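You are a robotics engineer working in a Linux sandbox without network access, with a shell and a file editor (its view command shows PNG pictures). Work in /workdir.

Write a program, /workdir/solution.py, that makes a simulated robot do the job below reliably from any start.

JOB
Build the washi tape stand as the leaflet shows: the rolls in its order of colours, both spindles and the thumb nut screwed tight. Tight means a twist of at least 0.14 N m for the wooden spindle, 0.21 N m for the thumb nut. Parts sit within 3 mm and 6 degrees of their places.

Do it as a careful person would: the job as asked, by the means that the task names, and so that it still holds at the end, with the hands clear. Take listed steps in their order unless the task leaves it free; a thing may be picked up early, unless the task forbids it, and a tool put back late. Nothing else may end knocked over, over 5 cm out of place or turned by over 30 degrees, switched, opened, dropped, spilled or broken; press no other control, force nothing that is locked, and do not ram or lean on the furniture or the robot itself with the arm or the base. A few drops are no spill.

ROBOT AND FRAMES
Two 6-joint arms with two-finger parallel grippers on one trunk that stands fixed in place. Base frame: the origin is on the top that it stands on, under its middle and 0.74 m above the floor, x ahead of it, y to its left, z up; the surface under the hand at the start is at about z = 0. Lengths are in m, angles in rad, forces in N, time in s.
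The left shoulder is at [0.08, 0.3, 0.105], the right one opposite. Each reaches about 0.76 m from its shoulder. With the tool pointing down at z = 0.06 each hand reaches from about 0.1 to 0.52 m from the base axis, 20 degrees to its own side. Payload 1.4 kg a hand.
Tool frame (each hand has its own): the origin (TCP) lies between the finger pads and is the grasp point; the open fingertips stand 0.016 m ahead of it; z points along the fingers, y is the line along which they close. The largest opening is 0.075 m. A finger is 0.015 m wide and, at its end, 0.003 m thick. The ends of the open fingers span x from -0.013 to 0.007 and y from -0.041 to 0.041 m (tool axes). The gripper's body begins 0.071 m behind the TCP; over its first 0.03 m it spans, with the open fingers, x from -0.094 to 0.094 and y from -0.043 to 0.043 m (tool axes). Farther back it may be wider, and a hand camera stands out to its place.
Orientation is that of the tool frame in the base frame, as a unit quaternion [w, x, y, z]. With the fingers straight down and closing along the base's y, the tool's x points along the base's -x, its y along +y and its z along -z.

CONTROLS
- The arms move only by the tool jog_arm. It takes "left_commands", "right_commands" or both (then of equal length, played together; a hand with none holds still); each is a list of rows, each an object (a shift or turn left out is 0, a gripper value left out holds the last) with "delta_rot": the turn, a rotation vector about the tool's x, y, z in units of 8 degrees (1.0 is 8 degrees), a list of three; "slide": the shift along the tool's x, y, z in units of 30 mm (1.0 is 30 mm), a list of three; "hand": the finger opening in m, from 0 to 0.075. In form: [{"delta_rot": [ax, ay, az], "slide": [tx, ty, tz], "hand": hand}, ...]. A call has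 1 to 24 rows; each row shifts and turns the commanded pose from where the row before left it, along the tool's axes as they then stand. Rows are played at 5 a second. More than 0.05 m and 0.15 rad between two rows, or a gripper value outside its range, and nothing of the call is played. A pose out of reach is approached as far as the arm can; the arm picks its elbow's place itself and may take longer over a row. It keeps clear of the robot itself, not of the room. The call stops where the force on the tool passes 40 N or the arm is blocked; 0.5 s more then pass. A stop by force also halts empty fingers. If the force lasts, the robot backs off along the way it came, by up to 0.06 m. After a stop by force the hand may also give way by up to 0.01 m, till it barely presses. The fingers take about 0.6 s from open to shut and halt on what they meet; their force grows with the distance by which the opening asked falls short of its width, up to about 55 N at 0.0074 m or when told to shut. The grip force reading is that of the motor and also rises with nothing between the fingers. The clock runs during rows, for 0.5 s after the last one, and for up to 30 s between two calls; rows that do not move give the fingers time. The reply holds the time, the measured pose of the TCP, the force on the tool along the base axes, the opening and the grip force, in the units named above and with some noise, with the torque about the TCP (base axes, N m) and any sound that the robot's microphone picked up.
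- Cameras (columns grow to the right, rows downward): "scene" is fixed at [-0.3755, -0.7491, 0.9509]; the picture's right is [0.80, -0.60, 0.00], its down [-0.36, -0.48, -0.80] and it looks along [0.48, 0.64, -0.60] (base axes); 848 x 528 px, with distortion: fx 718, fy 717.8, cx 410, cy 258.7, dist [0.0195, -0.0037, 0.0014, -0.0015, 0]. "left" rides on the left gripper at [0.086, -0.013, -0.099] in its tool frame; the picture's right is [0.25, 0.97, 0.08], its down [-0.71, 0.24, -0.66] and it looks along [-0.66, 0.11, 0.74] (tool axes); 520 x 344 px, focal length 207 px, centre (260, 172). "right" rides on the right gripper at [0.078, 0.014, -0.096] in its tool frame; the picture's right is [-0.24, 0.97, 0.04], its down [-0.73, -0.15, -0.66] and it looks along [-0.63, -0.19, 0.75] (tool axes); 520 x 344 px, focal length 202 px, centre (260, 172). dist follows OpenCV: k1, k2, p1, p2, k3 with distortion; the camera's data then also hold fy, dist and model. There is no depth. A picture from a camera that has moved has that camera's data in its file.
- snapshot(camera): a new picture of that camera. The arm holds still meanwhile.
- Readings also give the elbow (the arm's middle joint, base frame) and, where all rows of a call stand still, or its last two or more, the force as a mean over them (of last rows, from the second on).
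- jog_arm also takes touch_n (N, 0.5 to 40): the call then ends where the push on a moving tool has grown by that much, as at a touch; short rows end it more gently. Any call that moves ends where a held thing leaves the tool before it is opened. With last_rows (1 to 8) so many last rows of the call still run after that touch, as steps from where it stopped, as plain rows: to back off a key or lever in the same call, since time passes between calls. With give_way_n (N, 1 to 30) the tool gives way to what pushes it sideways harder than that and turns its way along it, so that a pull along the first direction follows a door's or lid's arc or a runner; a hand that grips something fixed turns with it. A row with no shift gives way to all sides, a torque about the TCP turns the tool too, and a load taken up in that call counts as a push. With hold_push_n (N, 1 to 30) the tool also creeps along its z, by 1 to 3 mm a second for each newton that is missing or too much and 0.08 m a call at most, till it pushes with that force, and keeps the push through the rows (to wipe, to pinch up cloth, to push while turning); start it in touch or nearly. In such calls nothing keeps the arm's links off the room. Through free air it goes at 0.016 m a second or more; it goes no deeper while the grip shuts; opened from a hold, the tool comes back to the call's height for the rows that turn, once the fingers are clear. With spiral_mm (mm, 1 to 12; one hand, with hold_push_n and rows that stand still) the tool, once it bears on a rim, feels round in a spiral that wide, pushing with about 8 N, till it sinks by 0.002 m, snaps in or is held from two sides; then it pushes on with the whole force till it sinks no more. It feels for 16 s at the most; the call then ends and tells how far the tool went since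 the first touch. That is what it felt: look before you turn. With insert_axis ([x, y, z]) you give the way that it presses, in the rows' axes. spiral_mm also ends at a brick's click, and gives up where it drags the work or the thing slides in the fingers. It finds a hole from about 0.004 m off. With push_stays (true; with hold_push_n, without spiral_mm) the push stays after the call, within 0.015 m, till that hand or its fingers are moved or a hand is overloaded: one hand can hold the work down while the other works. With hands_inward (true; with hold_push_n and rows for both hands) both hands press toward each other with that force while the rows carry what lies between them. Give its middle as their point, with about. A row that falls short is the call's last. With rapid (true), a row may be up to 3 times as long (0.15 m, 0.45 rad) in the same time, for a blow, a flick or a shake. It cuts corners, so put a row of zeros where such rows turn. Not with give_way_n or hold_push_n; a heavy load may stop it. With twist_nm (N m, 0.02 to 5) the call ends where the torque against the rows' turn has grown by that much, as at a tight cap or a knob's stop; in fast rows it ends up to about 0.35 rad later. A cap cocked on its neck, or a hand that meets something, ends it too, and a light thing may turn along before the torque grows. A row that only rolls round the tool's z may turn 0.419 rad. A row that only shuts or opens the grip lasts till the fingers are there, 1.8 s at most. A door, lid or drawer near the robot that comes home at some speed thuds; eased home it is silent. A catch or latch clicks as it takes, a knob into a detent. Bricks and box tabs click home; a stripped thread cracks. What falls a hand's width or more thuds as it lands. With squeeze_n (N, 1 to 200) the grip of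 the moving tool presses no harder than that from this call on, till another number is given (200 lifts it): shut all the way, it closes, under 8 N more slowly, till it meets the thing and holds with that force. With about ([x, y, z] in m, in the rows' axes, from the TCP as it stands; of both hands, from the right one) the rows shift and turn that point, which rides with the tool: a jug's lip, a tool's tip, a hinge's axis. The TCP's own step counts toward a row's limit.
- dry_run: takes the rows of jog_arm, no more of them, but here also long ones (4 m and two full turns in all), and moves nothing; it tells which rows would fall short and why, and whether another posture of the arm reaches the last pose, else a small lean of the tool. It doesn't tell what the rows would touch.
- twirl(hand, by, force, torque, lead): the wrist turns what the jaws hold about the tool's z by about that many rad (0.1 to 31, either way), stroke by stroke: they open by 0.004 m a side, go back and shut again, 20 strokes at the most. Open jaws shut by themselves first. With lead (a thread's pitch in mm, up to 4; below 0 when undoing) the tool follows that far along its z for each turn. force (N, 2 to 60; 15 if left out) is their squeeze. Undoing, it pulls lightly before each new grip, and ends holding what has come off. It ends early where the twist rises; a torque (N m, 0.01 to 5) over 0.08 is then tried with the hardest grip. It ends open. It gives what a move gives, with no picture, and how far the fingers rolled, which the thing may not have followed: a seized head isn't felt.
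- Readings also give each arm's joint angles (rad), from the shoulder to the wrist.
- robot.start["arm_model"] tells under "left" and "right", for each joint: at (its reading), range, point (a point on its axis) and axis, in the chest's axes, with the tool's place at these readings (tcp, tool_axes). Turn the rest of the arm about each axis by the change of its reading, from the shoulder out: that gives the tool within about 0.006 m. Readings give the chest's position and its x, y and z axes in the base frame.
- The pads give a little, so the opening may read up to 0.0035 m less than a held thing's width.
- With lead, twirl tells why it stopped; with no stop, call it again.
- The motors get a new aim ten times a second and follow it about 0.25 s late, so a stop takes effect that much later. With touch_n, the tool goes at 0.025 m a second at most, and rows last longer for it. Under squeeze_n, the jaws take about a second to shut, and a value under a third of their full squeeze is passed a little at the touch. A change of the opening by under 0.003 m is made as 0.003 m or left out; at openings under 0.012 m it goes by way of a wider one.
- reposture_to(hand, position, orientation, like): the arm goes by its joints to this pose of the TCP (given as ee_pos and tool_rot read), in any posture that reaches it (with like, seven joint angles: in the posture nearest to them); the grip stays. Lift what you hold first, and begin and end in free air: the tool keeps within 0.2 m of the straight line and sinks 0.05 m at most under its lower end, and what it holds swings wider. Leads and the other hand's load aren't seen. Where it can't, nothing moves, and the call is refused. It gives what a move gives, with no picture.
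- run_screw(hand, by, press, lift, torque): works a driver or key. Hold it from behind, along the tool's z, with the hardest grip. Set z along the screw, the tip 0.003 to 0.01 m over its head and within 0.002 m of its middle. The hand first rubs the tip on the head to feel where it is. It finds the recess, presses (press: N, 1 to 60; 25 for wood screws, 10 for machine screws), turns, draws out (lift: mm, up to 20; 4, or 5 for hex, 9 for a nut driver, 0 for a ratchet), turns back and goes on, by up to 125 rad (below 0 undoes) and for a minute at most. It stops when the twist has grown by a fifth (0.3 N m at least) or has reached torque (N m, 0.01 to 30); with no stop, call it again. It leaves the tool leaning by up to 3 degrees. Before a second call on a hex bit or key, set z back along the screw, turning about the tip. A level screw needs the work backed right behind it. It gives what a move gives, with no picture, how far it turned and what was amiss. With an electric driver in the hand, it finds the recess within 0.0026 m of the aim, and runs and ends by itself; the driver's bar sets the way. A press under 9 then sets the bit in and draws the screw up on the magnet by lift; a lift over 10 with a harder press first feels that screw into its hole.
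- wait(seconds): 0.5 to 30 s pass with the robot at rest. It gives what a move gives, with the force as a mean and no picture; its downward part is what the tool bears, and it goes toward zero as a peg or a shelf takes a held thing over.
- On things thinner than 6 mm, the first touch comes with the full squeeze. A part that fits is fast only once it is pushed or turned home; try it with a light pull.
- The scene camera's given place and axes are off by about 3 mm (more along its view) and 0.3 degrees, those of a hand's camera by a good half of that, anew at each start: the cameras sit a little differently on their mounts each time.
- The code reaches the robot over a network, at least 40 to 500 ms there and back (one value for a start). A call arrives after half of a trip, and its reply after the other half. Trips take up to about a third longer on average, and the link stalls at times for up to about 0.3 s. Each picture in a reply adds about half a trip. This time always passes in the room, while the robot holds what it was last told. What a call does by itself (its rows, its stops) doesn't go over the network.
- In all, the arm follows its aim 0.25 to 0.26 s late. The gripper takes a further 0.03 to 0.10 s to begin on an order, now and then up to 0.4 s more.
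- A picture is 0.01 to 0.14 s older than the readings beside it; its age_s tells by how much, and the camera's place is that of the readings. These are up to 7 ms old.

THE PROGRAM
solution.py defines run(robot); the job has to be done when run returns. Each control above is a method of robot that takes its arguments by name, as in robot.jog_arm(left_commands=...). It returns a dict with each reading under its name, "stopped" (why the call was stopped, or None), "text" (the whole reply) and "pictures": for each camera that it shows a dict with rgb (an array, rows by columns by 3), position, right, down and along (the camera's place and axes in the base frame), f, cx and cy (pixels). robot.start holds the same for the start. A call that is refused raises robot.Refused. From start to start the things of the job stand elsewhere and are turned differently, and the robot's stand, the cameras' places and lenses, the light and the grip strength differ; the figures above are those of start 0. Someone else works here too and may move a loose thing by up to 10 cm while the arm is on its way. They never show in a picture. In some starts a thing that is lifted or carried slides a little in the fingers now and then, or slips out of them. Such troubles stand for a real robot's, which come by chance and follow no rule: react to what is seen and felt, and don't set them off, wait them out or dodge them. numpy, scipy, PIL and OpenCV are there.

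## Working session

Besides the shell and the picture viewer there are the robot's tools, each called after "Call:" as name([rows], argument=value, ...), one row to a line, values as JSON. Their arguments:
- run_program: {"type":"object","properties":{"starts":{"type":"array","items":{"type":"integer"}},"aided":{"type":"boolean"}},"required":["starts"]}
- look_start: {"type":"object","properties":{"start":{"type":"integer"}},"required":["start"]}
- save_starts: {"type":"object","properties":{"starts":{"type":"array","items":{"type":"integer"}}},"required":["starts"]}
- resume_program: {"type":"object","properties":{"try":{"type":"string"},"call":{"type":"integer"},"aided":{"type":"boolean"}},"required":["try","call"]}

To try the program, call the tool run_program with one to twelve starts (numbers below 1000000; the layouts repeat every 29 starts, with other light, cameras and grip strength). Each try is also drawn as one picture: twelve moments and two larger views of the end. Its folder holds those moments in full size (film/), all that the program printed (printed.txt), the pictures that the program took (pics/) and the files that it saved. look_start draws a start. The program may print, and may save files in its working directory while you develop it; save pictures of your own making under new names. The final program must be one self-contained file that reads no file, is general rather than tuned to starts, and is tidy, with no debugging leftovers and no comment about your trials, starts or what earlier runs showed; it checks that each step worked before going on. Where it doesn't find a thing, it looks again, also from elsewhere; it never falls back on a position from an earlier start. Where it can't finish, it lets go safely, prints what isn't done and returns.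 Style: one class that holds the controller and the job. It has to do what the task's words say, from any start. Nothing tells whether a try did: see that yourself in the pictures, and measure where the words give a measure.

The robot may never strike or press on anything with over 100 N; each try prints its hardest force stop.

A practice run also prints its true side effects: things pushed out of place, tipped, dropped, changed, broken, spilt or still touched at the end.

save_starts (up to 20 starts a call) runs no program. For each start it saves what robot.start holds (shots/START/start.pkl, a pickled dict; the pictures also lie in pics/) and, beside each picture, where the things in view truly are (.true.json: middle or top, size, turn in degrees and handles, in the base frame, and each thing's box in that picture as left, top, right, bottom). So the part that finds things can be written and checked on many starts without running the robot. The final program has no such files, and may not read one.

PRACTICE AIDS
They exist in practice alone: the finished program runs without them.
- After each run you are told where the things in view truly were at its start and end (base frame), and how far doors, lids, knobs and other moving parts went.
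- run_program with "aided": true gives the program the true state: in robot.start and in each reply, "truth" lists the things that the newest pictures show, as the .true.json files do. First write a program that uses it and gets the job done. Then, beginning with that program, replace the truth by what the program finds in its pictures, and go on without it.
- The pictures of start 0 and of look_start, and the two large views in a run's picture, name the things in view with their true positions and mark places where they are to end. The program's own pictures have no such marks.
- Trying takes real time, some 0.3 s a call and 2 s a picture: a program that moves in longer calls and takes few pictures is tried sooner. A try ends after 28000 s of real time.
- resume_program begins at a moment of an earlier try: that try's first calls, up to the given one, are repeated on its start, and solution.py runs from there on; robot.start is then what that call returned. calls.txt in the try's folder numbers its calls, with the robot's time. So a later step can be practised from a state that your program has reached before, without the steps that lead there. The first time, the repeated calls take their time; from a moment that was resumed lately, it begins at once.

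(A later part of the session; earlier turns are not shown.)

```bash
cd /workdir && sed -n 1,32p src/b_ctrl.py; cat src/c_*.py src/d_*.py
```

```text
class StandBuilder:
    """The robot's controller, its picture of the table, and the job."""

    def __init__(self, robot):
        self.robot = robot
        self.arms = {name: self._make_arm(name, k) for k, name in enumerate(("left", "right"))}
        self.left, self.right = self.arms.values()
        self.busy = self.left
        self.scene_slot = slice(2 * len(ARM_SPREAD), 2 * len(ARM_SPREAD) + 6)
        self.parts = []
        self.base = self._make_part("base", "base", None, None)
        studs, tube_top = (-STUD_OFFSET, STUD_OFFSET), PLATE_TOP + TUBE_LENGTH
        self.rolls = [self._make_part(f"{colour} roll", "roll", colour,
                                      seat(x, PLATE_TOP + k * ROLL_HEIGHT, PLATE_TOP + SPINDLE_LENGTH, 0.001, 0.075))
                      for k, layer in enumerate(ROLL_LAYERS) for colour, x in zip(layer, studs)]
        bar = self._make_part("keeper bar", "bar", "wood", seat(0, tube_top, ROD_TOP, 0.0005, 0.086))
        spindles = [self._make_part(f"{side} spindle", "spindle", "wood",
                                    seat(x, PLATE_TOP, STUD_TOP, 0.0004, twist=SPINDLE_TWIST))
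                    for side, x in zip(("left", "right"), studs)]
        tube = self._make_part("brass tube", "tube", "brass", seat(0, PLATE_TOP, ROD_TOP, 0.0005, 0.087))
        nut = self._make_part("thumb nut", "nut", "brass",
                              seat(0, tube_top + BAR_HEIGHT, ROD_TOP, 0.0004, twist=NUT_TWIST))
        self.to_do = [*spindles, tube, *self.rolls, bar, nut]
        self.setbacks = 0
        self.false_alarms = set()
        self.errors = np.zeros(self.scene_slot.stop)
        self.covariance = np.zeros((self.parts[-1].slot.stop,) * 2)
        self._doubt_calibration()
        self.table_colour = {}
        self.fixtures = [solid(0, 0.07, 0.055), solid(0, 0.115, 0.038), solid(0, 0.2, 0.037, at=(-0.02, 0)),
                         solid(0, 0.6, 0.05, at=(-0.07, 0))]
        for arm in self.arms.values():
    # ---------------------------------------------------------------- seeing

    def _make_view(self, camera, picture):
        """A picture with its camera, in colours that make the table a neutral grey of brightness 1."""
        arm = self.arms.get(camera)
        p, R = self._forward(arm, arm.q)[:2] if arm else self._frame(None)
        axes = Rotation.from_matrix(np.c_[picture["right"], picture["down"], picture["along"]]).as_matrix()
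        view = Record(arm=arm, mount_p=(picture["position"] - p) @ R, mount_R=R.T @ axes, dist=picture.get("dist"),
                      focal=np.array([picture["f"], picture.get("fy", picture["f"])]),
                      centre=np.array([picture["cx"], picture["cy"]]) - 0.5, figures={}, scores={},
                      posture=arm and (arm.q, arm.play), gap=arm and arm.gap, limbs=self._limbs(),
                      image=cv2.GaussianBlur(np.float32(picture["rgb"]) ** GAMMA, (0, 0), 0.6) ** (1 / GAMMA))
        self._place_camera(view)
        pixels = np.mgrid[0:view.image.shape[1]:6, 0:view.image.shape[0]:6].reshape(2, -1).T
        spots = cast(view, pixels, 0)
        on_table = (np.abs(spots[:, :2] - [0.22, 0.05]) < [0.22, 0.33]).all(1)
        on_table[on_table] = ~self._behind_robot(view, spots[on_table])
        if on_table.sum() > 400 or camera not in self.table_colour:
            colours = view.image[pixels[:, 1], pixels[:, 0]][on_table if on_table.sum() > 50 else slice(None)]
            self.table_colour[camera] = np.median(colours[colours.sum(1) >= np.percentile(colours.sum(1), 40)], 0)
        view.image /= self.table_colour[camera]
        view.tints = chroma(view.image)
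        view.glare = cv2.GaussianBlur(np.float32(picture["rgb"].max(2) > 244), (0, 0), 0.8)
        return view

    def _limbs(self):
        """Points along the trunk and the arms."""
        lines = [(0.05 * UP, np.array([-0.2, 0, 0.6]))]
        for arm in self.arms.values():
            p, _, points = self._forward(arm, arm.q)[:3]
            lines += zip(points, [*points[1:], p])
        return np.concatenate([np.linspace(a, b, int(length(b - a) / 0.03) + 1) for a, b in lines])

    def _describe_camera(self, arm):
        """A hand's camera in its tool frame, with a mask of where in its picture the open fingers leave it clear."""
        camera = self._make_view(arm.name, self.robot.start["pictures"][arm.name])
        camera.p, camera.R, camera.gap = camera.mount_p, camera.mount_R, FULL_OPENING
        pixels = np.mgrid[0:camera.image.shape[1]:4, 0:camera.image.shape[0]:4].T
        rays = np.dstack([(pixels - camera.centre) / camera.focal, np.ones(pixels.shape[:2])]) @ camera.R.T
        clear = in_frame(camera, pixels) & ~self._behind_robot(camera, camera.p + rays.reshape(-1, 3)).reshape(rays.shape[:2])
        clear = cv2.resize(cv2.erode(np.float32(clear), np.ones((9, 9))), None, fx=4, fy=4)
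        return Record(p=camera.p, R=camera.R, dist=None, focal=camera.focal, centre=camera.centre, clear=clear)

    def _snapshot(self, camera):
        return self._make_view(camera, self.robot.snapshot(camera=camera)["pictures"][camera])

    @staticmethod
    def _figure(view, colour):
        """The picture in three channels: its brightness, how much it has of a colour, and where glare hides that."""
        if colour not in view.figures:
            tint = (view.tints * np.exp(-1j * np.radians(HUES.get(colour, 0)))).real
            view.figures[colour] = np.float32(np.dstack([view.image ** GAMMA @ np.float32([0.23, 0.48, 0.09]), tint, view.glare]))
        return view.figures[colour]

    @staticmethod
    def _behind_robot(view, points):
        if view.arm is None:
            return (length(np.cross(view.limbs - view.p, unit(points - view.p)[:, None])) < 0.05).any(1)
        rays = (points - view.p) @ view.R @ view.mount_R.T
        steps = np.arange(0.06, 0.2, 0.003)
        way = view.mount_p + unit(rays)[:, None] * steps[:, None]
        return (inside_gripper(way, view.gap, 0.002) & (steps < length(rays)[:, None])).any(1)

    def _hidden(self, view, points, bodies):
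        """Which points are hidden by the robot or by some parts, each given as (shape, p, R, margin)."""
        hidden = ~in_frame(view, project(view, points)) | ((points - view.p) @ view.R[:, 2] < 0.03)
        hidden[~hidden] = self._behind_robot(view, points[~hidden])
        steps = np.r_[0.0015:0.02:0.0015, 0.02:0.16:0.004]
        rays = unit(view.p - points)
        for body, p, R, margin in bodies:
            middle = p + R @ body.middle - points
            near = ~hidden & (length(middle) ** 2 - np.maximum(np.sum(middle * rays, 1), 0) ** 2 < (body.size + 0.002) ** 2)
            if near.any():
                way = (points[near, None] + rays[near, None] * steps[:, None] - p) @ R
                hidden[near] = (distance_to(body.solids, way) < np.minimum(0.1 * steps - 0.0006, margin)).any(1)
        return hidden

    def _bodies(self, without=None):
        return [(part.shape, *self._frame(part), 0.001) for part in self._known_parts()
                if without is None or (part is not without and part.carrier is not without)]

    def _outline(self, view, part, p, R):
        """The edge samples that a view would show of a part at a pose, or None if they are too few to go by."""
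        edges = part.shape.edges
        facing = np.einsum("nij,nj->ni", edges[:, 2:4], (view.p - p) @ R - edges[:, 0]) > 0
        silhouette = facing[:, 0] != facing[:, 1]
        shown = silhouette | (facing[:, 0] & edges[:, 4].any(1))
        edges, silhouette = edges[shown] @ R.T, silhouette[shown]
        points = edges[:, 0] + p
        pixels = project(view, points)
        stretch = project(view, points + edges[:, 1]) - pixels
        outward = np.where(silhouette[:, None], edges[:, 2] + edges[:, 3], edges[:, 4])
        silhouette |= length(edges[:, 4]) > 1.5
        normals = unit(stretch[:, ::-1] * [1, -1])
        normals *= np.sign(np.sum(normals * (project(view, points + 1e-4 * outward) - pixels), 1))[:, None]
        weights = np.minimum(length(stretch) / 2.5, 1) * np.where(silhouette, 1, 0.6)
        riders = [(other.shape, p + R @ other.p, R @ other.R, 0.001) for other in self.parts if other.carrier is part]
        free = ~self._hidden(view, points, self._bodies(part) + riders + [(part.shape, p, R, -0.0004)])
        extent, share = weights[free].sum(), weights[free].sum() / (weights.sum() + 1e-9)
        if share < 0.25 or extent < 9:
            return None
        return Record(points=(points[free] - p) @ R, pixels=pixels[free], normals=normals[free], weights=weights[free],
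                      silhouette=silhouette[free], extent=extent, share=share)

    @staticmethod
    def _contrast(part, outline, step):
        """How much a step in the figure, from inside to outside, looks like the edge expected at each sample."""
        light, tint = step[..., 0], np.maximum(step[..., 1], 0.3 * step[..., 2] - 0.003)
        return np.where(outline.silhouette, np.minimum(np.hypot(light, tint), 5 * tint) if part.colour else -light,
                        np.abs(light) if part.colour == "brass" else light)

    def _best_shift(self, figure, part, outline, covariance):
        """The shift in the picture, within its covariance, that puts most of an outline on edges."""
        reach = int(min(3 * np.sqrt(np.linalg.eigvalsh(covariance)[1]), 50))
        if reach < 2:
            return np.zeros(2)
        shifts = np.mgrid[-reach:reach + 1, -reach:reach + 1].reshape(2, -1).T
        oddness = np.sum(shifts @ np.linalg.inv(covariance + np.eye(2)) * shifts, 1)
        shifts, oddness = shifts[oddness < 10], oddness[oddness < 10]
        pixels = outline.pixels + shifts[:, None]
        step = sample(figure, pixels - outline.normals) - sample(figure, pixels + outline.normals)
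        merit = np.tanh(np.maximum(self._contrast(part, outline, step), 0) / 0.2) @ outline.weights / outline.extent
        return shifts[np.argmax(merit - 0.01 * oddness)]

    def _find_edges(self, figure, part, outline, reach):
        """For each sample of an outline, how far along its normal the clearest edge lies, and its contrast."""
        offsets = np.arange(-reach - 1.25, reach + 1.3, 0.5)
        profile = sample(figure, outline.pixels + outline.normals * offsets[:, None, None])
        drops, offsets = self._contrast(part, outline, profile[:-3] - profile[3:]).T, offsets[:-3] + 0.75
        peaks = (drops[:, 1:-1] >= drops[:, :-2]) & (drops[:, 1:-1] > drops[:, 2:])
        merit = peaks * np.minimum(drops[:, 1:-1], 0.25) * np.exp(-0.7 * (offsets[1:-1] / reach) ** 2)
        best, rows = merit.argmax(1) + 1, np.arange(len(drops))
        before, top, after = drops[rows, best - 1], drops[rows, best], drops[rows, best + 1]
        between = np.clip(0.25 * (after - before) / np.maximum(2 * top - before - after, 1e-6), -0.25, 0.25)
        return offsets[best] + between, np.where(merit.max(1) > 0, top, 0)

    def _fit(self, view, part, p, R, doubt):
        """Fit a part's outline to a view, from a pose that is known with the covariance `doubt`.

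        Gives None if too little of the part is in sight. Else it gives the fitted pose, the share of the outline that
        lies on edges of the part's colour (score), and the measurement in information form.
        """
        outline = self._outline(view, part, p, R)
        if outline is None:
            return None
        figure = self._figure(view, part.colour)
        centre = pixel_motion(view, p + outline.points.mean(0, keepdims=True) @ R.T, p)[0]
        spread = centre @ doubt @ centre.T
        shift = self._best_shift(figure, part, outline, spread)
        change = doubt @ centre.T @ np.linalg.solve(spread + 0.1 * np.eye(2), shift)
        if length(shift) > 1.5:
            outline = self._outline(view, part, p + change[:3], spin(change[3:]) @ R)
            if outline is None:
                return None
        for reach in (3.0, 2.0, 1.5):
            points = p + change[:3] + outline.points @ (spin(change[3:]) @ R).T
            outline.pixels = project(view, points)
            offsets, drops = self._find_edges(figure, part, outline, reach)
            found = drops > max(0.04, 0.2 * np.median(drops))
            slopes = np.einsum("ni,nij->nj", outline.normals, pixel_motion(view, points, p + change[:3]))
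            targets = offsets + slopes @ change
            # More unknowns take up what many edges may have in common: a small shift, a swelling, a change of size.
            size = np.sum((outline.pixels - outline.pixels.mean(0)) * outline.normals, 1)
            slopes = np.c_[slopes, 0.15 * outline.normals, 0.25 * outline.silhouette, 0.25 * ~outline.silhouette, 0.03 * size]
            misfit = offsets
            for _ in range(3):
                weights = outline.weights * found / (1 + (misfit / (0.3 * reach)) ** 2) / 0.35 ** 2
                full, pulls = slopes.T * weights @ slopes, slopes.T @ (weights * targets)
                common = np.linalg.inv(full[6:, 6:] + np.eye(5))
                information = full[:6, :6] - full[:6, 6:] @ common @ full[6:, :6]
                pull = pulls[:6] - full[:6, 6:] @ common @ pulls[6:]
                change = doubt @ np.linalg.solve(np.eye(6) + information @ doubt, pull)
                shared = common @ (pulls[6:] - full[6:, :6] @ change)
                misfit = targets - slopes @ np.r_[change, np.clip(shared, -2.5, 2.5)]
        good = found & (np.abs(misfit) < 0.8)
        # Brass has no edge where it mirrors the black fingers or the base.
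        dim = ~good & (sample(figure, outline.pixels[None])[0, :, 0] < 0.1)
        excused = 0.6 * outline.weights @ dim if part.colour == "brass" and part.carrier else 0
        score = outline.weights @ good / (outline.extent - excused)
        inside = (outline.pixels - 1.5 * outline.normals)[good & outline.silhouette]
        if not len(inside) or not self._has_colour(view, part, inside):
            score = 0.0
        return Record(p=p + change[:3], R=spin(change[3:]) @ R, score=score, share=outline.share,
                      extent=outline.extent, information=information, pull=pull,
                      dbg=(outline, good), #D
                      )

    @staticmethod
    def _has_colour(view, part, pixels):
        colours = sample(view.image, pixels[None])[sample(view.glare, pixels[None]) < 0.2]
        if len(colours) < 0.1 * len(pixels):
            return part.colour in ("brass", "wood")
        tints = chroma(colours)
        saturation = np.median(np.abs(tints) / (colours.max(1) + 0.05))
        if part.colour is None:
            return saturation < 0.2
        rivals = [hue_error(tints.mean(), colour) for layer in ROLL_LAYERS for colour in layer if part.kind == "roll"]
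        return hue_error(tints.mean(), part.colour) <= min(rivals + [14 if part.colour == "wood" else 25]) and saturation > 0.1

    def _track(self, view, part, search=True):
        """Look for a part where it should be, and learn from it. The view keeps how well it matched."""
        p, R = self._frame(part)
        motion = self._relative_motion(view, part, p)
        fit = self._fit(view, part, p, R, motion @ self.covariance @ motion.T)
        if fit is None:
            return
        view.scores[part.name] = fit.score
        if search and fit.score < MATCH and fit.share > 0.5 and self._catch_up(view, part):
            self._track(view, part, search=False)
        elif fit.score >= MATCH:
            part.misses = 0
            self._learn(motion, fit.information, fit.pull)
            self._place_camera(view)
        elif fit.score < MISMATCH and fit.share > 0.8 and unit(view.p - p)[2] > 0.35:
            part.misses += 1

    def _catch_up(self, view, part):
        """Tell whether a view shows that a part on the table has been pushed or turned a little, and follow it."""
        if part.carrier:
            return False
        doubt = self._resting_doubt(part.kind, part.R, 0.006, 0.06)
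        turns = np.linspace(-0.3, 0.3, 7) if doubt[5, 5] > doubt[4, 4] else [0.0]
        fits = [self._fit(view, part, part.p, about("z", turn) @ part.R, doubt) for turn in turns]
        fits = [fit for fit in fits if fit and fit.score > 0.8 and fit.share > 0.5 and fit.extent > 35]
        if fits:
            fit = max(fits, key=lambda each: each.score)
            self.say('caught up', part.name, (fit.p - part.p) * 1e3, rotation_vector(fit.R @ part.R.T)[2] * 57.3, view.scores[part.name], fit.score) #D
            part.p, part.R = fit.p, fit.R
            self.covariance[part.slot, part.slot] += doubt
        return bool(fits)

    @staticmethod
    def _in_sight(view, p):
        return in_frame(view, project(view, p), -40) and length(p - view.p) / view.focal[0] < 0.003

    def _study(self, view, last=()):
        """Track the known parts in a view: the nearest ones first, and those whose place is in question last."""
        in_sight = []
        for part in self._known_parts():
            p = self._frame(part)[0]
            if self._in_sight(view, p) and (length(view.p - p) < 0.3 or unit(view.p - p)[2] > 0.2):
                in_sight.append((any(part is other for other in last), length(p - view.p), len(in_sight), part))
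        for *_, part in sorted(in_sight):
            self._track(view, part)
        return view


    # ---------------------------------------------------------------- finding parts

    def _patches(self, view, part):
        """The patches on the table that have a part's colour and about its size, as their middle pixel and heading."""
        brightness, tint = view.image @ np.full(3, 1 / 3, np.float32), self._figure(view, part.colour)[..., 1]
        if part.colour:
            saturation = tint / (brightness + 0.2) * (tint > 0.93 * np.abs(view.tints))
            masks = [saturation > 0.12, saturation > 0.25]
        else:
            masks = [brightness < level for level in (0.35, 0.5, 0.62, 0.75)]
        unknown = np.ones(brightness.shape, np.uint8)
        for body, p, R, _ in self._bodies() if part.colour else []:
            if self._in_sight(view, p) and length(p - view.p) > 0.12:
                cv2.fillConvexPoly(unknown, cv2.convexHull(np.int32(project(view, p + body.edges[:, 0] @ R.T) + 0.5)), 0)
        if part.colour:
            masks.append(masks[0] & cv2.erode(unknown, np.ones((3, 3))))
        for mask in masks:
            mask = cv2.morphologyEx(np.uint8(mask), cv2.MORPH_CLOSE if part.colour else cv2.MORPH_OPEN, np.ones((3, 3)))
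            for contour in cv2.findContours(mask, cv2.RETR_LIST, cv2.CHAIN_APPROX_NONE)[0]:
                if len(contour) > 24 and cv2.contourArea(contour, True) < -50:
                    (x, y), sides, angle = cv2.minAreaRect(np.float32(cast(view, contour[:, 0], 0.01)[:, :2]))
                    size = max(sides) / (2 * part.shape.size)
                    if 0.5 < size < 2.2 and (TABLE[0, 0, :2] < (x, y)).all() and (TABLE[-1, -1, :2] > (x, y)).all():
                        yield np.array(cv2.minAreaRect(contour)[0]), np.radians(angle + 90 * (sides[1] > sides[0]))

    @staticmethod
    def _ways_to_rest(part, direction):
        """How a part may rest with its length in a direction: its orientation and the height of its middle."""
        ways = [(about("z", direction), part.shape.middle[2])]
        if part.kind in ("spindle", "tube"):
            ways += [(about("z", direction) @ about("y", way * np.pi / 2), GRIPS[part.kind].width / 2) for way in (1, -1)]
        return ways

    def _is_taken(self, point, part):
        """Whether another part or a leaflet is known to be at a point."""
        for other in self._known_parts():
            p, R = self._frame(other)
            local = (point - p) @ R
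            if other is not part and min(distance_to(other.shape.solids, local), length(local - other.shape.middle) - 0.01) < 0.006:
                return True
        return self.bare.any() and point[0] > np.interp(point[1], TABLE[0, :, 1], self.wall) + 0.005

    def _evidence(self, part, p, R, views):
        """How strongly some views speak for a part resting at a pose; negative where they speak against it."""
        doubt = self._resting_doubt(part.kind, R, 0.002, 0.04)
        fits = [self._fit(view, part, p, R, doubt) for view in views if self._in_sight(view, p)]
        return sum(max(fit.score - 0.55, -0.4) * fit.share * min(fit.extent / 50, 1) for fit in fits if fit)

    def _find(self, part, views, needed):
        """Search views for a part that rests anywhere on the table. Tells whether there was the evidence needed."""
        part.p, part.carrier, part.misses = None, None, 0
        candidates = []
        for view in views:
            for pixel, direction in self._patches(view, part):
                for R, height in self._ways_to_rest(part, direction):
                    middle = cast(view, pixel, height)
                    p = middle - R @ part.shape.middle
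                    repeats = sum(length(fit.p - p) < 0.012 for _, fit, _ in candidates)
                    if repeats < 4 and not self._is_taken(middle * [1, 1, 0] + 0.005 * UP, part):
                        fit = self._fit(view, part, p, R, self._resting_doubt(part.kind, R, 0.004, 0.12))
                        if fit and fit.score > 0.65 and fit.share > 0.6:
                            candidates.append((self._evidence(part, fit.p, fit.R, views), fit, view))
        evidence, fit, view = max(candidates, key=lambda candidate: candidate[0], default=(0, None, None))
        self.debug = candidates #D
        if len(views) > 1: self.say('find', part.name, len(views), evidence, fit and fit.p * 1e3, fit and fit.R[:, 2]) #D
        if evidence < needed:
            return False
        self._rest(part, fit.p, fit.R, 0.05, 0.3)
        with self._recalled(view):
            self._learn(self._relative_motion(view, part, part.p), fit.information, np.zeros(6))
        self.covariance[part.slot, part.slot] += self._resting_doubt(part.kind, part.R, 0.001, 0.02)
        return True

    @contextmanager
    def _recalled(self, view):
        """For a while, take an arm to be as it was when its camera took a view."""
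        arm = view.arm or self.left
        present = arm.q, arm.play
        arm.q, arm.play = view.posture or present
        yield
        arm.q, arm.play = present

    def _read_label(self, views):
        """Turn the base's frame so that its label faces -y. Tells whether the views show on which side that is."""
        p, R = self._frame(self.base)
        along = np.linspace(-0.07, 0.07, 57)
        on_label, off_label = np.abs(along) < LABEL_HALF - 0.003, np.abs(along) > LABEL_HALF + 0.005
        vote = 0.0
        for view in views:
            side = np.sign((view.p - p) @ R[:, 1])
            points = p + np.c_[along, 0 * along + side * (PLATE_HALF[1] + 0.0005), 0 * along + 0.0105] @ R.T
            shown = ~self._hidden(view, points, self._bodies(self.base))
            if min(shown[on_label].sum(), shown[off_label].sum()) > 8:
                brightness = sample(view.image, project(view, points)[None])[0].mean(1)
                contrast = np.median(brightness[shown & on_label]) - np.median(brightness[shown & off_label])
                ray = view.p - points.mean(0)
                height = 0.012 * view.focal[0] * abs(ray @ R[:, 1]) / (ray @ ray)
                vote += side * np.clip(height - 2.5, 0, 3) * np.clip(contrast / 0.07 - 1, -1, 2)
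        if vote > 0:
            self.base.R = R @ about("z", np.pi)
        self.say('label', vote, np.degrees(heading(self.base.R[:, 0]))) #D
        return abs(vote) > 4

    def _map_table(self, views):
        """Find where the table is bare but for the kit, and from that where the leaflets stand."""
        seen, plain = np.zeros((2, *TABLE.shape[:2]))
        for view in views:
            pixels = project(view, TABLE)
            weight = (unit(view.p - TABLE)[..., 2] > 0.45) * in_frame(view, pixels) * view.focal[0] / length(TABLE - view.p)
            if view.arm:
                weight *= sample(self.cameras[view.arm.name].clear, pixels)
            else:
                weight *= [~self._behind_robot(view, row) for row in TABLE]
            smooth = cv2.GaussianBlur(view.image, (0, 0), 0.8)
            brightness = smooth.mean(2)
            rough = cv2.morphologyEx(brightness, cv2.MORPH_GRADIENT, np.ones((5, 5))) > 0.11 * brightness
            odd = rough | (np.abs(chroma(smooth)) > 0.09 * brightness) | (brightness < 0.5)
            seen += weight
            plain += weight * sample(np.float32(~odd), pixels)
        bare = (plain > 0.5 * seen) | (self._room(TABLE) < 0.014)
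        bare = cv2.morphologyEx(np.uint8(bare), cv2.MORPH_OPEN, cv2.getStructuringElement(cv2.MORPH_ELLIPSE, (7, 7)))
        regions = cv2.connectedComponents(bare)[1]
        self.bare = regions == np.bincount(regions[(self._room(TABLE) < 0.01) & (bare > 0)], minlength=1).argmax()
        far = TABLE[:, 0, 0] > NEAREST_WALL
        open_ahead = cv2.morphologyEx(np.uint8(self.bare), cv2.MORPH_CLOSE, np.ones((9, 9)))[far]
        y = TABLE[0, :, 1]
        on_table = cv2.erode(np.uint8(self.bare.sum(0) > 20), np.ones(19)).ravel() > 0
        self.wall = np.interp(y, y[on_table], NEAREST_WALL + CELL * np.cumprod(open_ahead, 0).sum(0)[on_table])

    def _room(self, points, without=None):
        """How far points on the table are from the nearest part."""
        return np.min([distance_to(body.solids, (points + 0.007 * UP - p) @ R) for body, p, R, _ in self._bodies(without)], 0)
```

```bash
cd /workdir && cat src/e_*.py src/f_*.py
```

```text
    # ---------------------------------------------------------------- moving

    def _clearance(self, arm, q, gap, spare=(), load=None):
        """For rows of joint angles, how far the hand and its load keep from the table, from the known things, from the
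        robot's body, and from what may lie where the table is not known to be bare."""
        balls = gripper_hull(gap, arm.side)
        if load:
            points = load.shape.edges[::len(load.shape.edges) // 60 | 1, 0] @ load.R.T + load.p
            balls = np.r_[balls, np.c_[points, np.zeros(len(points))]]
        p, R, joints = self._true_arm(arm, q)[:3]
        forearm = np.linspace(joints[:, 2], joints[:, 3], 7, axis=1)
        points = np.concatenate([p[:, None] + balls[:, :3] @ R.transpose(0, 2, 1), forearm], 1)
        radii = np.r_[balls[:, 3], np.full(7, 0.03)]
        wall = np.interp(points[..., 1], TABLE[0, :, 1], self.wall)
        nearest = (wall - points[..., 0]) * np.cos(0.47) + points[..., 2] * np.sin(0.47)
        near, body = points[..., 0] < 0.22, np.full(nearest.shape, np.inf)
        body[near] = distance_to([*self.fixtures, solid(0.05, 0.4, 0.065, at=arm.origin[:2] * [1, -1])], points[near])
        for part in self._known_parts():
            if part is not load and not any(part is other for other in spare):
                origin, axes = self._frame(part)
                near = length(points - origin - axes @ part.shape.middle) < part.shape.size + radii + 0.025
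                nearest[near] = np.minimum(nearest[near], distance_to(part.shape.solids, (points[near] - origin) @ axes))
        height = points[..., 2] - radii
        return np.array([height - self.floor, np.minimum(nearest - radii, 0.025), body - radii,
                         np.where(self._is_bare(points), np.inf, height - CLUTTER_HEIGHT)]).min(2)

    def _is_bare(self, points):
        cells = np.clip(np.round((points - TABLE[0, 0])[..., :2] / CELL).astype(int), 0, np.array(self.bare.shape) - 1)
        return self.bare[cells[..., 0], cells[..., 1]]

    def _raised(self, arm, q, rise):
        """A posture above another, with the tool leaning outward where the wrist can bend no farther."""
        p, R = self._forward(arm, q)[:2]
        radial = (p - arm.origin) * [1, 1, 0]
        inward = unit(radial) * np.clip(4 * (length(radial) - 0.25), -0.3, 1)
        return np.clip(self._inverse(arm, p + rise * (UP - inward), R), *(arm.limits + [0.03, -0.03]).T) if rise else q

    def _route(self, arm, start, goal, gap):
        """The lowest way between two postures that keeps clear of things, and by how much it does."""
        ends = self._forward(arm, np.array([start, goal]))[0]
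        tight = np.minimum(self._clearance(arm, np.array([start, goal]), gap, load=arm.held), 0)[:, None] - 0.001
        best = None
        rises = (0, 0.03, 0.07, 0.12, 0.18)
        for up, down in sorted(((a, b) for a in rises for b in rises), key=sum):
            path = [start, self._raised(arm, start, up), self._raised(arm, goal, down), goal]
            way = np.concatenate([np.linspace(a, b, int(np.abs(b - a) @ [16, 16, 12, 8, 8, 4]) + 2)[1:]
                                  for a, b in zip(path, path[1:])])
            wanted = np.minimum((tight + 0.2 * length(self._forward(arm, way)[0][:, None] - ends)).min(2), 0.02)
            margin = (self._clearance(arm, way, gap, load=arm.held) - wanted).min()
            if best is None or margin > best[1] + 0.002:
                best = [q for q, last in zip(path[1:], path) if q is not last], margin
            if best[1] > -0.002:
                break
        return best

    def _travel(self, arm, goal, opening=None):
        opening = None if arm.held else opening
        gap = arm.gap if opening is None else max(opening, arm.gap)
        if self._leeway(arm, goal) < -0.15:
            raise RuntimeError("a pose is out of reach")
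        path, margin = self._route(arm, arm.q, goal, gap)
        if margin < -0.004: self.say('tight route', margin * 1e3) #D
        self._follow(arm, path, opening)

    def _admits(self, arm, p, R):
        """Whether the robot lets its tool go to a pose that may be near its own body."""
        q = self._joints_for(arm, p, R)
        if self._clearance(arm, q[None], FULL_OPENING)[2, 0] > 0.05:
            return True
        self._make_way_for(arm)
        rows = self._rows(arm, [*np.linspace(arm.q, self._raised(arm, q, 0.07), 8), q])
        return "last pose" not in self.robot.dry_run(**{f"{arm.name}_commands": rows})["text"]

    def _glide(self, arm, p, R, **options):
        """Take the tool to a pose along a straight line."""
        start, axes = self._tool(arm)
        turn = rotation_vector(R @ axes.T)
        shares = np.linspace(0, 1, int(length(p - start) / 0.015) + 2)[1:, None]
        self._trace(arm, start + shares * (p - start), spin(shares * turn) @ axes, **options)

    def _trace(self, arm, p, R, **options):
        """Take the tool through some poses."""
        path = self._joints_for(arm, p, R)
        if self._leeway(arm, path).min() < -0.25:
            raise RuntimeError("a pose is out of reach")
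        self._follow(arm, np.clip(path, *arm.limits.T), **options)

    def _rise(self, arm, height, **options):
        p, R = self._tool(arm)
        self._glide(arm, p + height * UP, R, **options)

    def _withdraw(self, arm):
        """Take a hand straight up from among the things, as far as the arm can."""
        p, R = self._tool(arm)
        heights = np.linspace(0, max(ABOVE_ALL + 0.005 - p[2], 0.01), 8)[1:]
        in_reach = self._leeway(arm, self._joints_for(arm, p + np.outer(heights, UP), R)) > -0.15
        if in_reach.any():
            self._rise(arm, heights[in_reach].max())

    def _nudge(self, arm, point, shift, tolerance=(0.0003, 0.0008, 0.0003), **options):
        """Shift a point that rides with the tool a little, sideways, up and outward each by one joint alone.

        Every move has some scatter, but a joint that need not move stays put by its friction. Tells whether any had to.
        """
        points, axes = self._true_arm(arm, arm.q)[2:]
        joints = [0, 1, 3]
        effects = np.cross(axes, point - points)[joints]
        turns = np.linalg.solve(effects.T, shift)
        q = arm.q.copy()
        q[joints] += turns * (np.abs(turns) * length(effects) > tolerance)
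        if (q == arm.q).all():
            return False
        self._follow(arm, [q], **options)
        return True

    def _grip(self, arm, opening, **options):
        self._jog(arm, [{"hand": float(opening)}], **options)

    # ---------------------------------------------------------------- grasping

    @staticmethod
    def _holds(part, tilts):
        """A part's poses in the tool frame when it is pinched with the tool tilted against its axis."""
        R = (about("y", np.array(tilts)) @ TOOL_DOWN).transpose(0, 2, 1)
        return PINCH - GRIPS[part.kind].height * R[..., 2], R

    def _reaches(self, arm, part, holds, p, R, rises):
        """How an arm can have a part at a pose, and at some heights above it.

        For each hold and each turn about the part's own axis it gives the tool's pose and a cost, which is infinite
        where the arm cannot reach or would run into something. After setbacks, chance has a say in it.
        """
        turns = about("z", np.arange(0, 6.28, np.pi if part.kind == "bar" else TURN_STEP))
        tool_R = R @ turns @ holds[1].transpose(0, 2, 1)[:, None]
        tool_p = p - (tool_R @ holds[0][:, None, :, None])[..., 0]
        q = self._joints_for(arm, tool_p + np.array(rises)[:, None, None, None] * UP, tool_R)
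        leeway = self._leeway(arm, q).min(0)
        cost = np.full(leeway.shape, np.inf)
        ok = (leeway > 0.03) & (tool_R[..., 2, 2] < -0.3) & (np.abs(tool_R[..., 2, 1]) < 0.14)
        if ok.any():
            floor, room, body, clutter = self._clearance(arm, q[0][ok], GRIPS[part.kind].width + 0.014, spare=[part])
            cost[ok] = (np.where((floor > -0.001) & (room > 0.001) & (body > 0), 0, np.inf)
                        + 0.004 / (np.abs(room) + 0.001) + 50 * np.maximum(0.03 - body, 0)
                        + 0.02 / leeway[ok] + 4 * (1 + tool_R[ok][:, 2, 2]) + 0.1 * np.abs(q[0][ok][:, 5])
                        - 20 * np.minimum(clutter, 0) + 0.5 * self.setbacks * self.random.random(len(room)))
        return Record(p=tool_p, R=tool_R, cost=cost)

    def _tool_for(self, arm, p, R, like):
        """The tool pose that puts the held part at a pose, turned about the part's axis to be nearest to `like`."""
        part = arm.held
        x = R.T @ like @ part.R[:, 0]
        turn = np.round(heading(x) / np.pi) * np.pi if part.kind == "bar" else heading(x)
        tool_R = R @ about("z", turn) @ part.R.T
        return p - tool_R @ part.p, tool_R

    @staticmethod
    def _feels(arm, part):
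        """Whether the jaws are as far apart as a part is wide."""
        return -0.006 < arm.gap - GRIPS[part.kind].width < 0.002

    def _seize(self, arm, part, squeeze=None):
        self._grip(arm, 0, squeeze_n=squeeze or GRIPS[part.kind].squeeze)
        if not self._feels(arm, part):
            self.say('gap', arm.gap) #D
            raise RuntimeError(f"the jaws missed the {part.name}")

    def _centre_in_jaws(self, part):
        """Tell the filter that the jaws have a part squarely between them."""
        lever = GRIPS[part.kind].height * part.R[:, 2]
        lines = [part.R[:, 2], part.R[:, 0]][:2 if part.kind == "bar" else 1]
        across = np.eye(3)[1]
        slopes = np.array([np.r_[across, np.cross(lever, across)]] + [np.r_[0, 0, 0, np.cross(line, across)] for line in lines])
        errors = np.array([part.p + lever] + lines)[:, 1]
        weights = np.array([0.0003, 0.006, 0.006][:len(errors)]) ** -2
        self._learn(slopes @ np.eye(len(self.covariance))[part.slot], np.diag(weights), -weights * errors)

    def _let_go(self, arm):
        part, arm.held = arm.held, None
        self._hand_over(part, None)
        self._grip(arm, GRIPS[part.kind].width + 0.013)

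    # ---------------------------------------------------------------- looking round

    def _park(self, arm):
        """Fold an arm away to its own side."""
        turn = about("z", arm.side * 1.1)
        goal = self._inverse(arm, arm.origin + turn @ [0.2, 0, 0.13], turn @ about("y", -0.4) @ TOOL_DOWN)
        if np.abs(goal - arm.q).max() > 0.1:
            self._travel(arm, goal, FULL_OPENING)

    def _vantages(self, arm, points, count, facing):
        """Some postures high above the things from which, taken together, the hand's camera sees points well."""
        azimuth, reach, height, tilt, lean, roll = self.random.uniform(
            [-1.5, 0.17, 0.16, 0, -0.3, -2], [1.5, 0.45, 0.27, 0.7, 0.3, 2], (2500, 6)).T
        turn = about("z", azimuth)
        q = self._joints_for(arm, arm.origin * [1, 1, 0] + reach[:, None] * turn[..., 0] + height[:, None] * UP,
                             turn @ about("y", -tilt) @ about("x", lean) @ about("z", roll) @ TOOL_DOWN)
        q = q[self._leeway(arm, q) > 0.05]
        q = q[self._clearance(arm, q, FULL_OPENING, load=arm.held).min(0) > 0.024]
        camera = self.cameras[arm.name]
        p, R = self._true_arm(arm, q)[:2]
        local = (points - p[:, None]) @ R
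        rays = (local - camera.p) @ R.transpose(0, 2, 1)
        merit = sample(camera.clear, project(camera, local)) * np.clip(-2 * np.sum(unit(rays) * facing, -1) - 0.6, 0, 1)
        merit *= (0.3 / length(rays)) ** 2
        chosen = []
        for _ in range(count):
            chosen.append(np.argmin(np.exp(-1.5 * (merit + merit[chosen].sum(0))).sum(1)
                                    + sum(1e3 * (np.abs(q - q[k]).max(1) < 0.4) for k in chosen)))
        return sorted(q[chosen], key=lambda angles: (angles[5] > 0, angles[0] * np.sign(angles[5])))

    def _make_way_for(self, arm):
        self._park(self.right if arm is self.left else self.left)
        self.busy = arm

    def _look_at(self, arm, points, count, facing=UP):
        """Look at some points from a number of places, and give the views one by one."""
        self._make_way_for(arm)
        for q in self._vantages(arm, points, count, facing):
            self._travel(arm, q, FULL_OPENING)
            yield self._study(self._snapshot(arm.name))

    def _look_everywhere(self):
        area = TABLE[12:-28:10, 15:-10:10].reshape(-1, 3)
        area = area[distance_to(self.fixtures, area + 0.01 * UP) > 0.01]
        for arm in self.arms.values():
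            self._park(arm)
        yield self._study(self._snapshot("scene"))
        yield from self._look_at(self.right, area[area[:, 1] < 0.15], 4)
        yield from self._look_at(self.left, area[area[:, 1] > -0.15], 8)

    def _survey(self):
        """Find all parts, the table's free places and the front of the base. The rolls serve to calibrate the arms."""
        if self.bare.any(): return #D
        views = []
        for needed in (0.55, 0.45, 0.3):
            for view in self._look_everywhere():
                views.append(view)
                for roll in self.rolls:
                    if roll.p is None or roll.misses > 1:
                        self._find(roll, [view], 0.2)
            for view in views:
                with self._recalled(view):
                    self._place_camera(view)
            for part in self.parts:
                if part.p is None or self._evidence(part, part.p, part.R, views) < needed:
                    self._find(part, views, needed)
            missing = [part.name for part in self.parts if part.p is None]
            if not missing:
                break
        else:
            raise RuntimeError("not found: " + ", ".join(missing))
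        self._map_table(views)
        self.floor = 0.0
        self.covariance *= 2
        self._find_front(views)

    def _find_front(self, views):
        for _ in range(5):
            if self._read_label(views):
                return
            sides = np.outer([1, -1], self.base.R[:, 1])
            views = views + list(self._look_at(self.busy, self.base.p + PLATE_HALF[1] * sides, 2, sides))
        raise RuntimeError("the label on the base cannot be seen")

    def _find_on_seat(self, part, views):
        """Whether some views show a part on its seat."""
        if part is self.base or self.base.p is None:
            return False
        heights = part.seat.z + THREAD_LENGTH * np.array([0, 0.5, 1] if part.seat.twist else [0])
        evidence = [self._evidence(part, *self._over(part, height), views) for height in heights]
        if max(evidence) > 0.4:
            self._seat(part, heights[np.argmax(evidence)])
        return max(evidence) > 0.4

    def _find_again(self, part):
        """Look for a part that is not where it was: first round its last place, then all over the table."""
        searches = [(self._look_everywhere(), 0.55), (self._look_everywhere(), 0.35)]
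        last, mounted = None if part.p is None else self._frame(part)[0], part.carrier is self.base
        if last is not None:
            around = last * [1, 1, 0] + np.mgrid[-2:3, -2:3, 0:1].reshape(3, -1).T * 0.045
            searches.insert(0, (self._look_at(self.busy, around, 4), 0.5))
        part.p, self.floor, views = None, ABOVE_ALL, []
        for search, needed in searches:
            views += search
            if self._find_on_seat(part, views) or self._find(part, views, needed):
                break
        else:
            if not mounted:
                raise RuntimeError(f"the {part.name} cannot be found")
            self._seat(part, part.seat.z)
        part.misses, self.floor = 0, 0.0
        if last is not None and length(self._frame(part)[0] - last) < 0.004:
            self.false_alarms.add(part.name)
        if part is self.base:
            self._find_front(views)

    def _is_gone(self, part, scores, needed=MISMATCH):
        """Whether a look has missed a part, unless that has proved wrong before in this step."""
        return scores.get(part.name, 1) < needed and part.name not in self.false_alarms

    def _look(self, arm, *last):
        """Take a picture with a hand's camera as it stands, allowing for things having been nudged."""
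        for part in self._known_parts():
            if part.carrier is None:
                self._add_doubt(part, [0.0002, 0.0002, 0, 0, 0, 0.002 * (part.kind in ("base", "bar"))])
        view = self._study(self._snapshot(arm.name), last)
        self.said(view, arm) #D
        return view.scores
```

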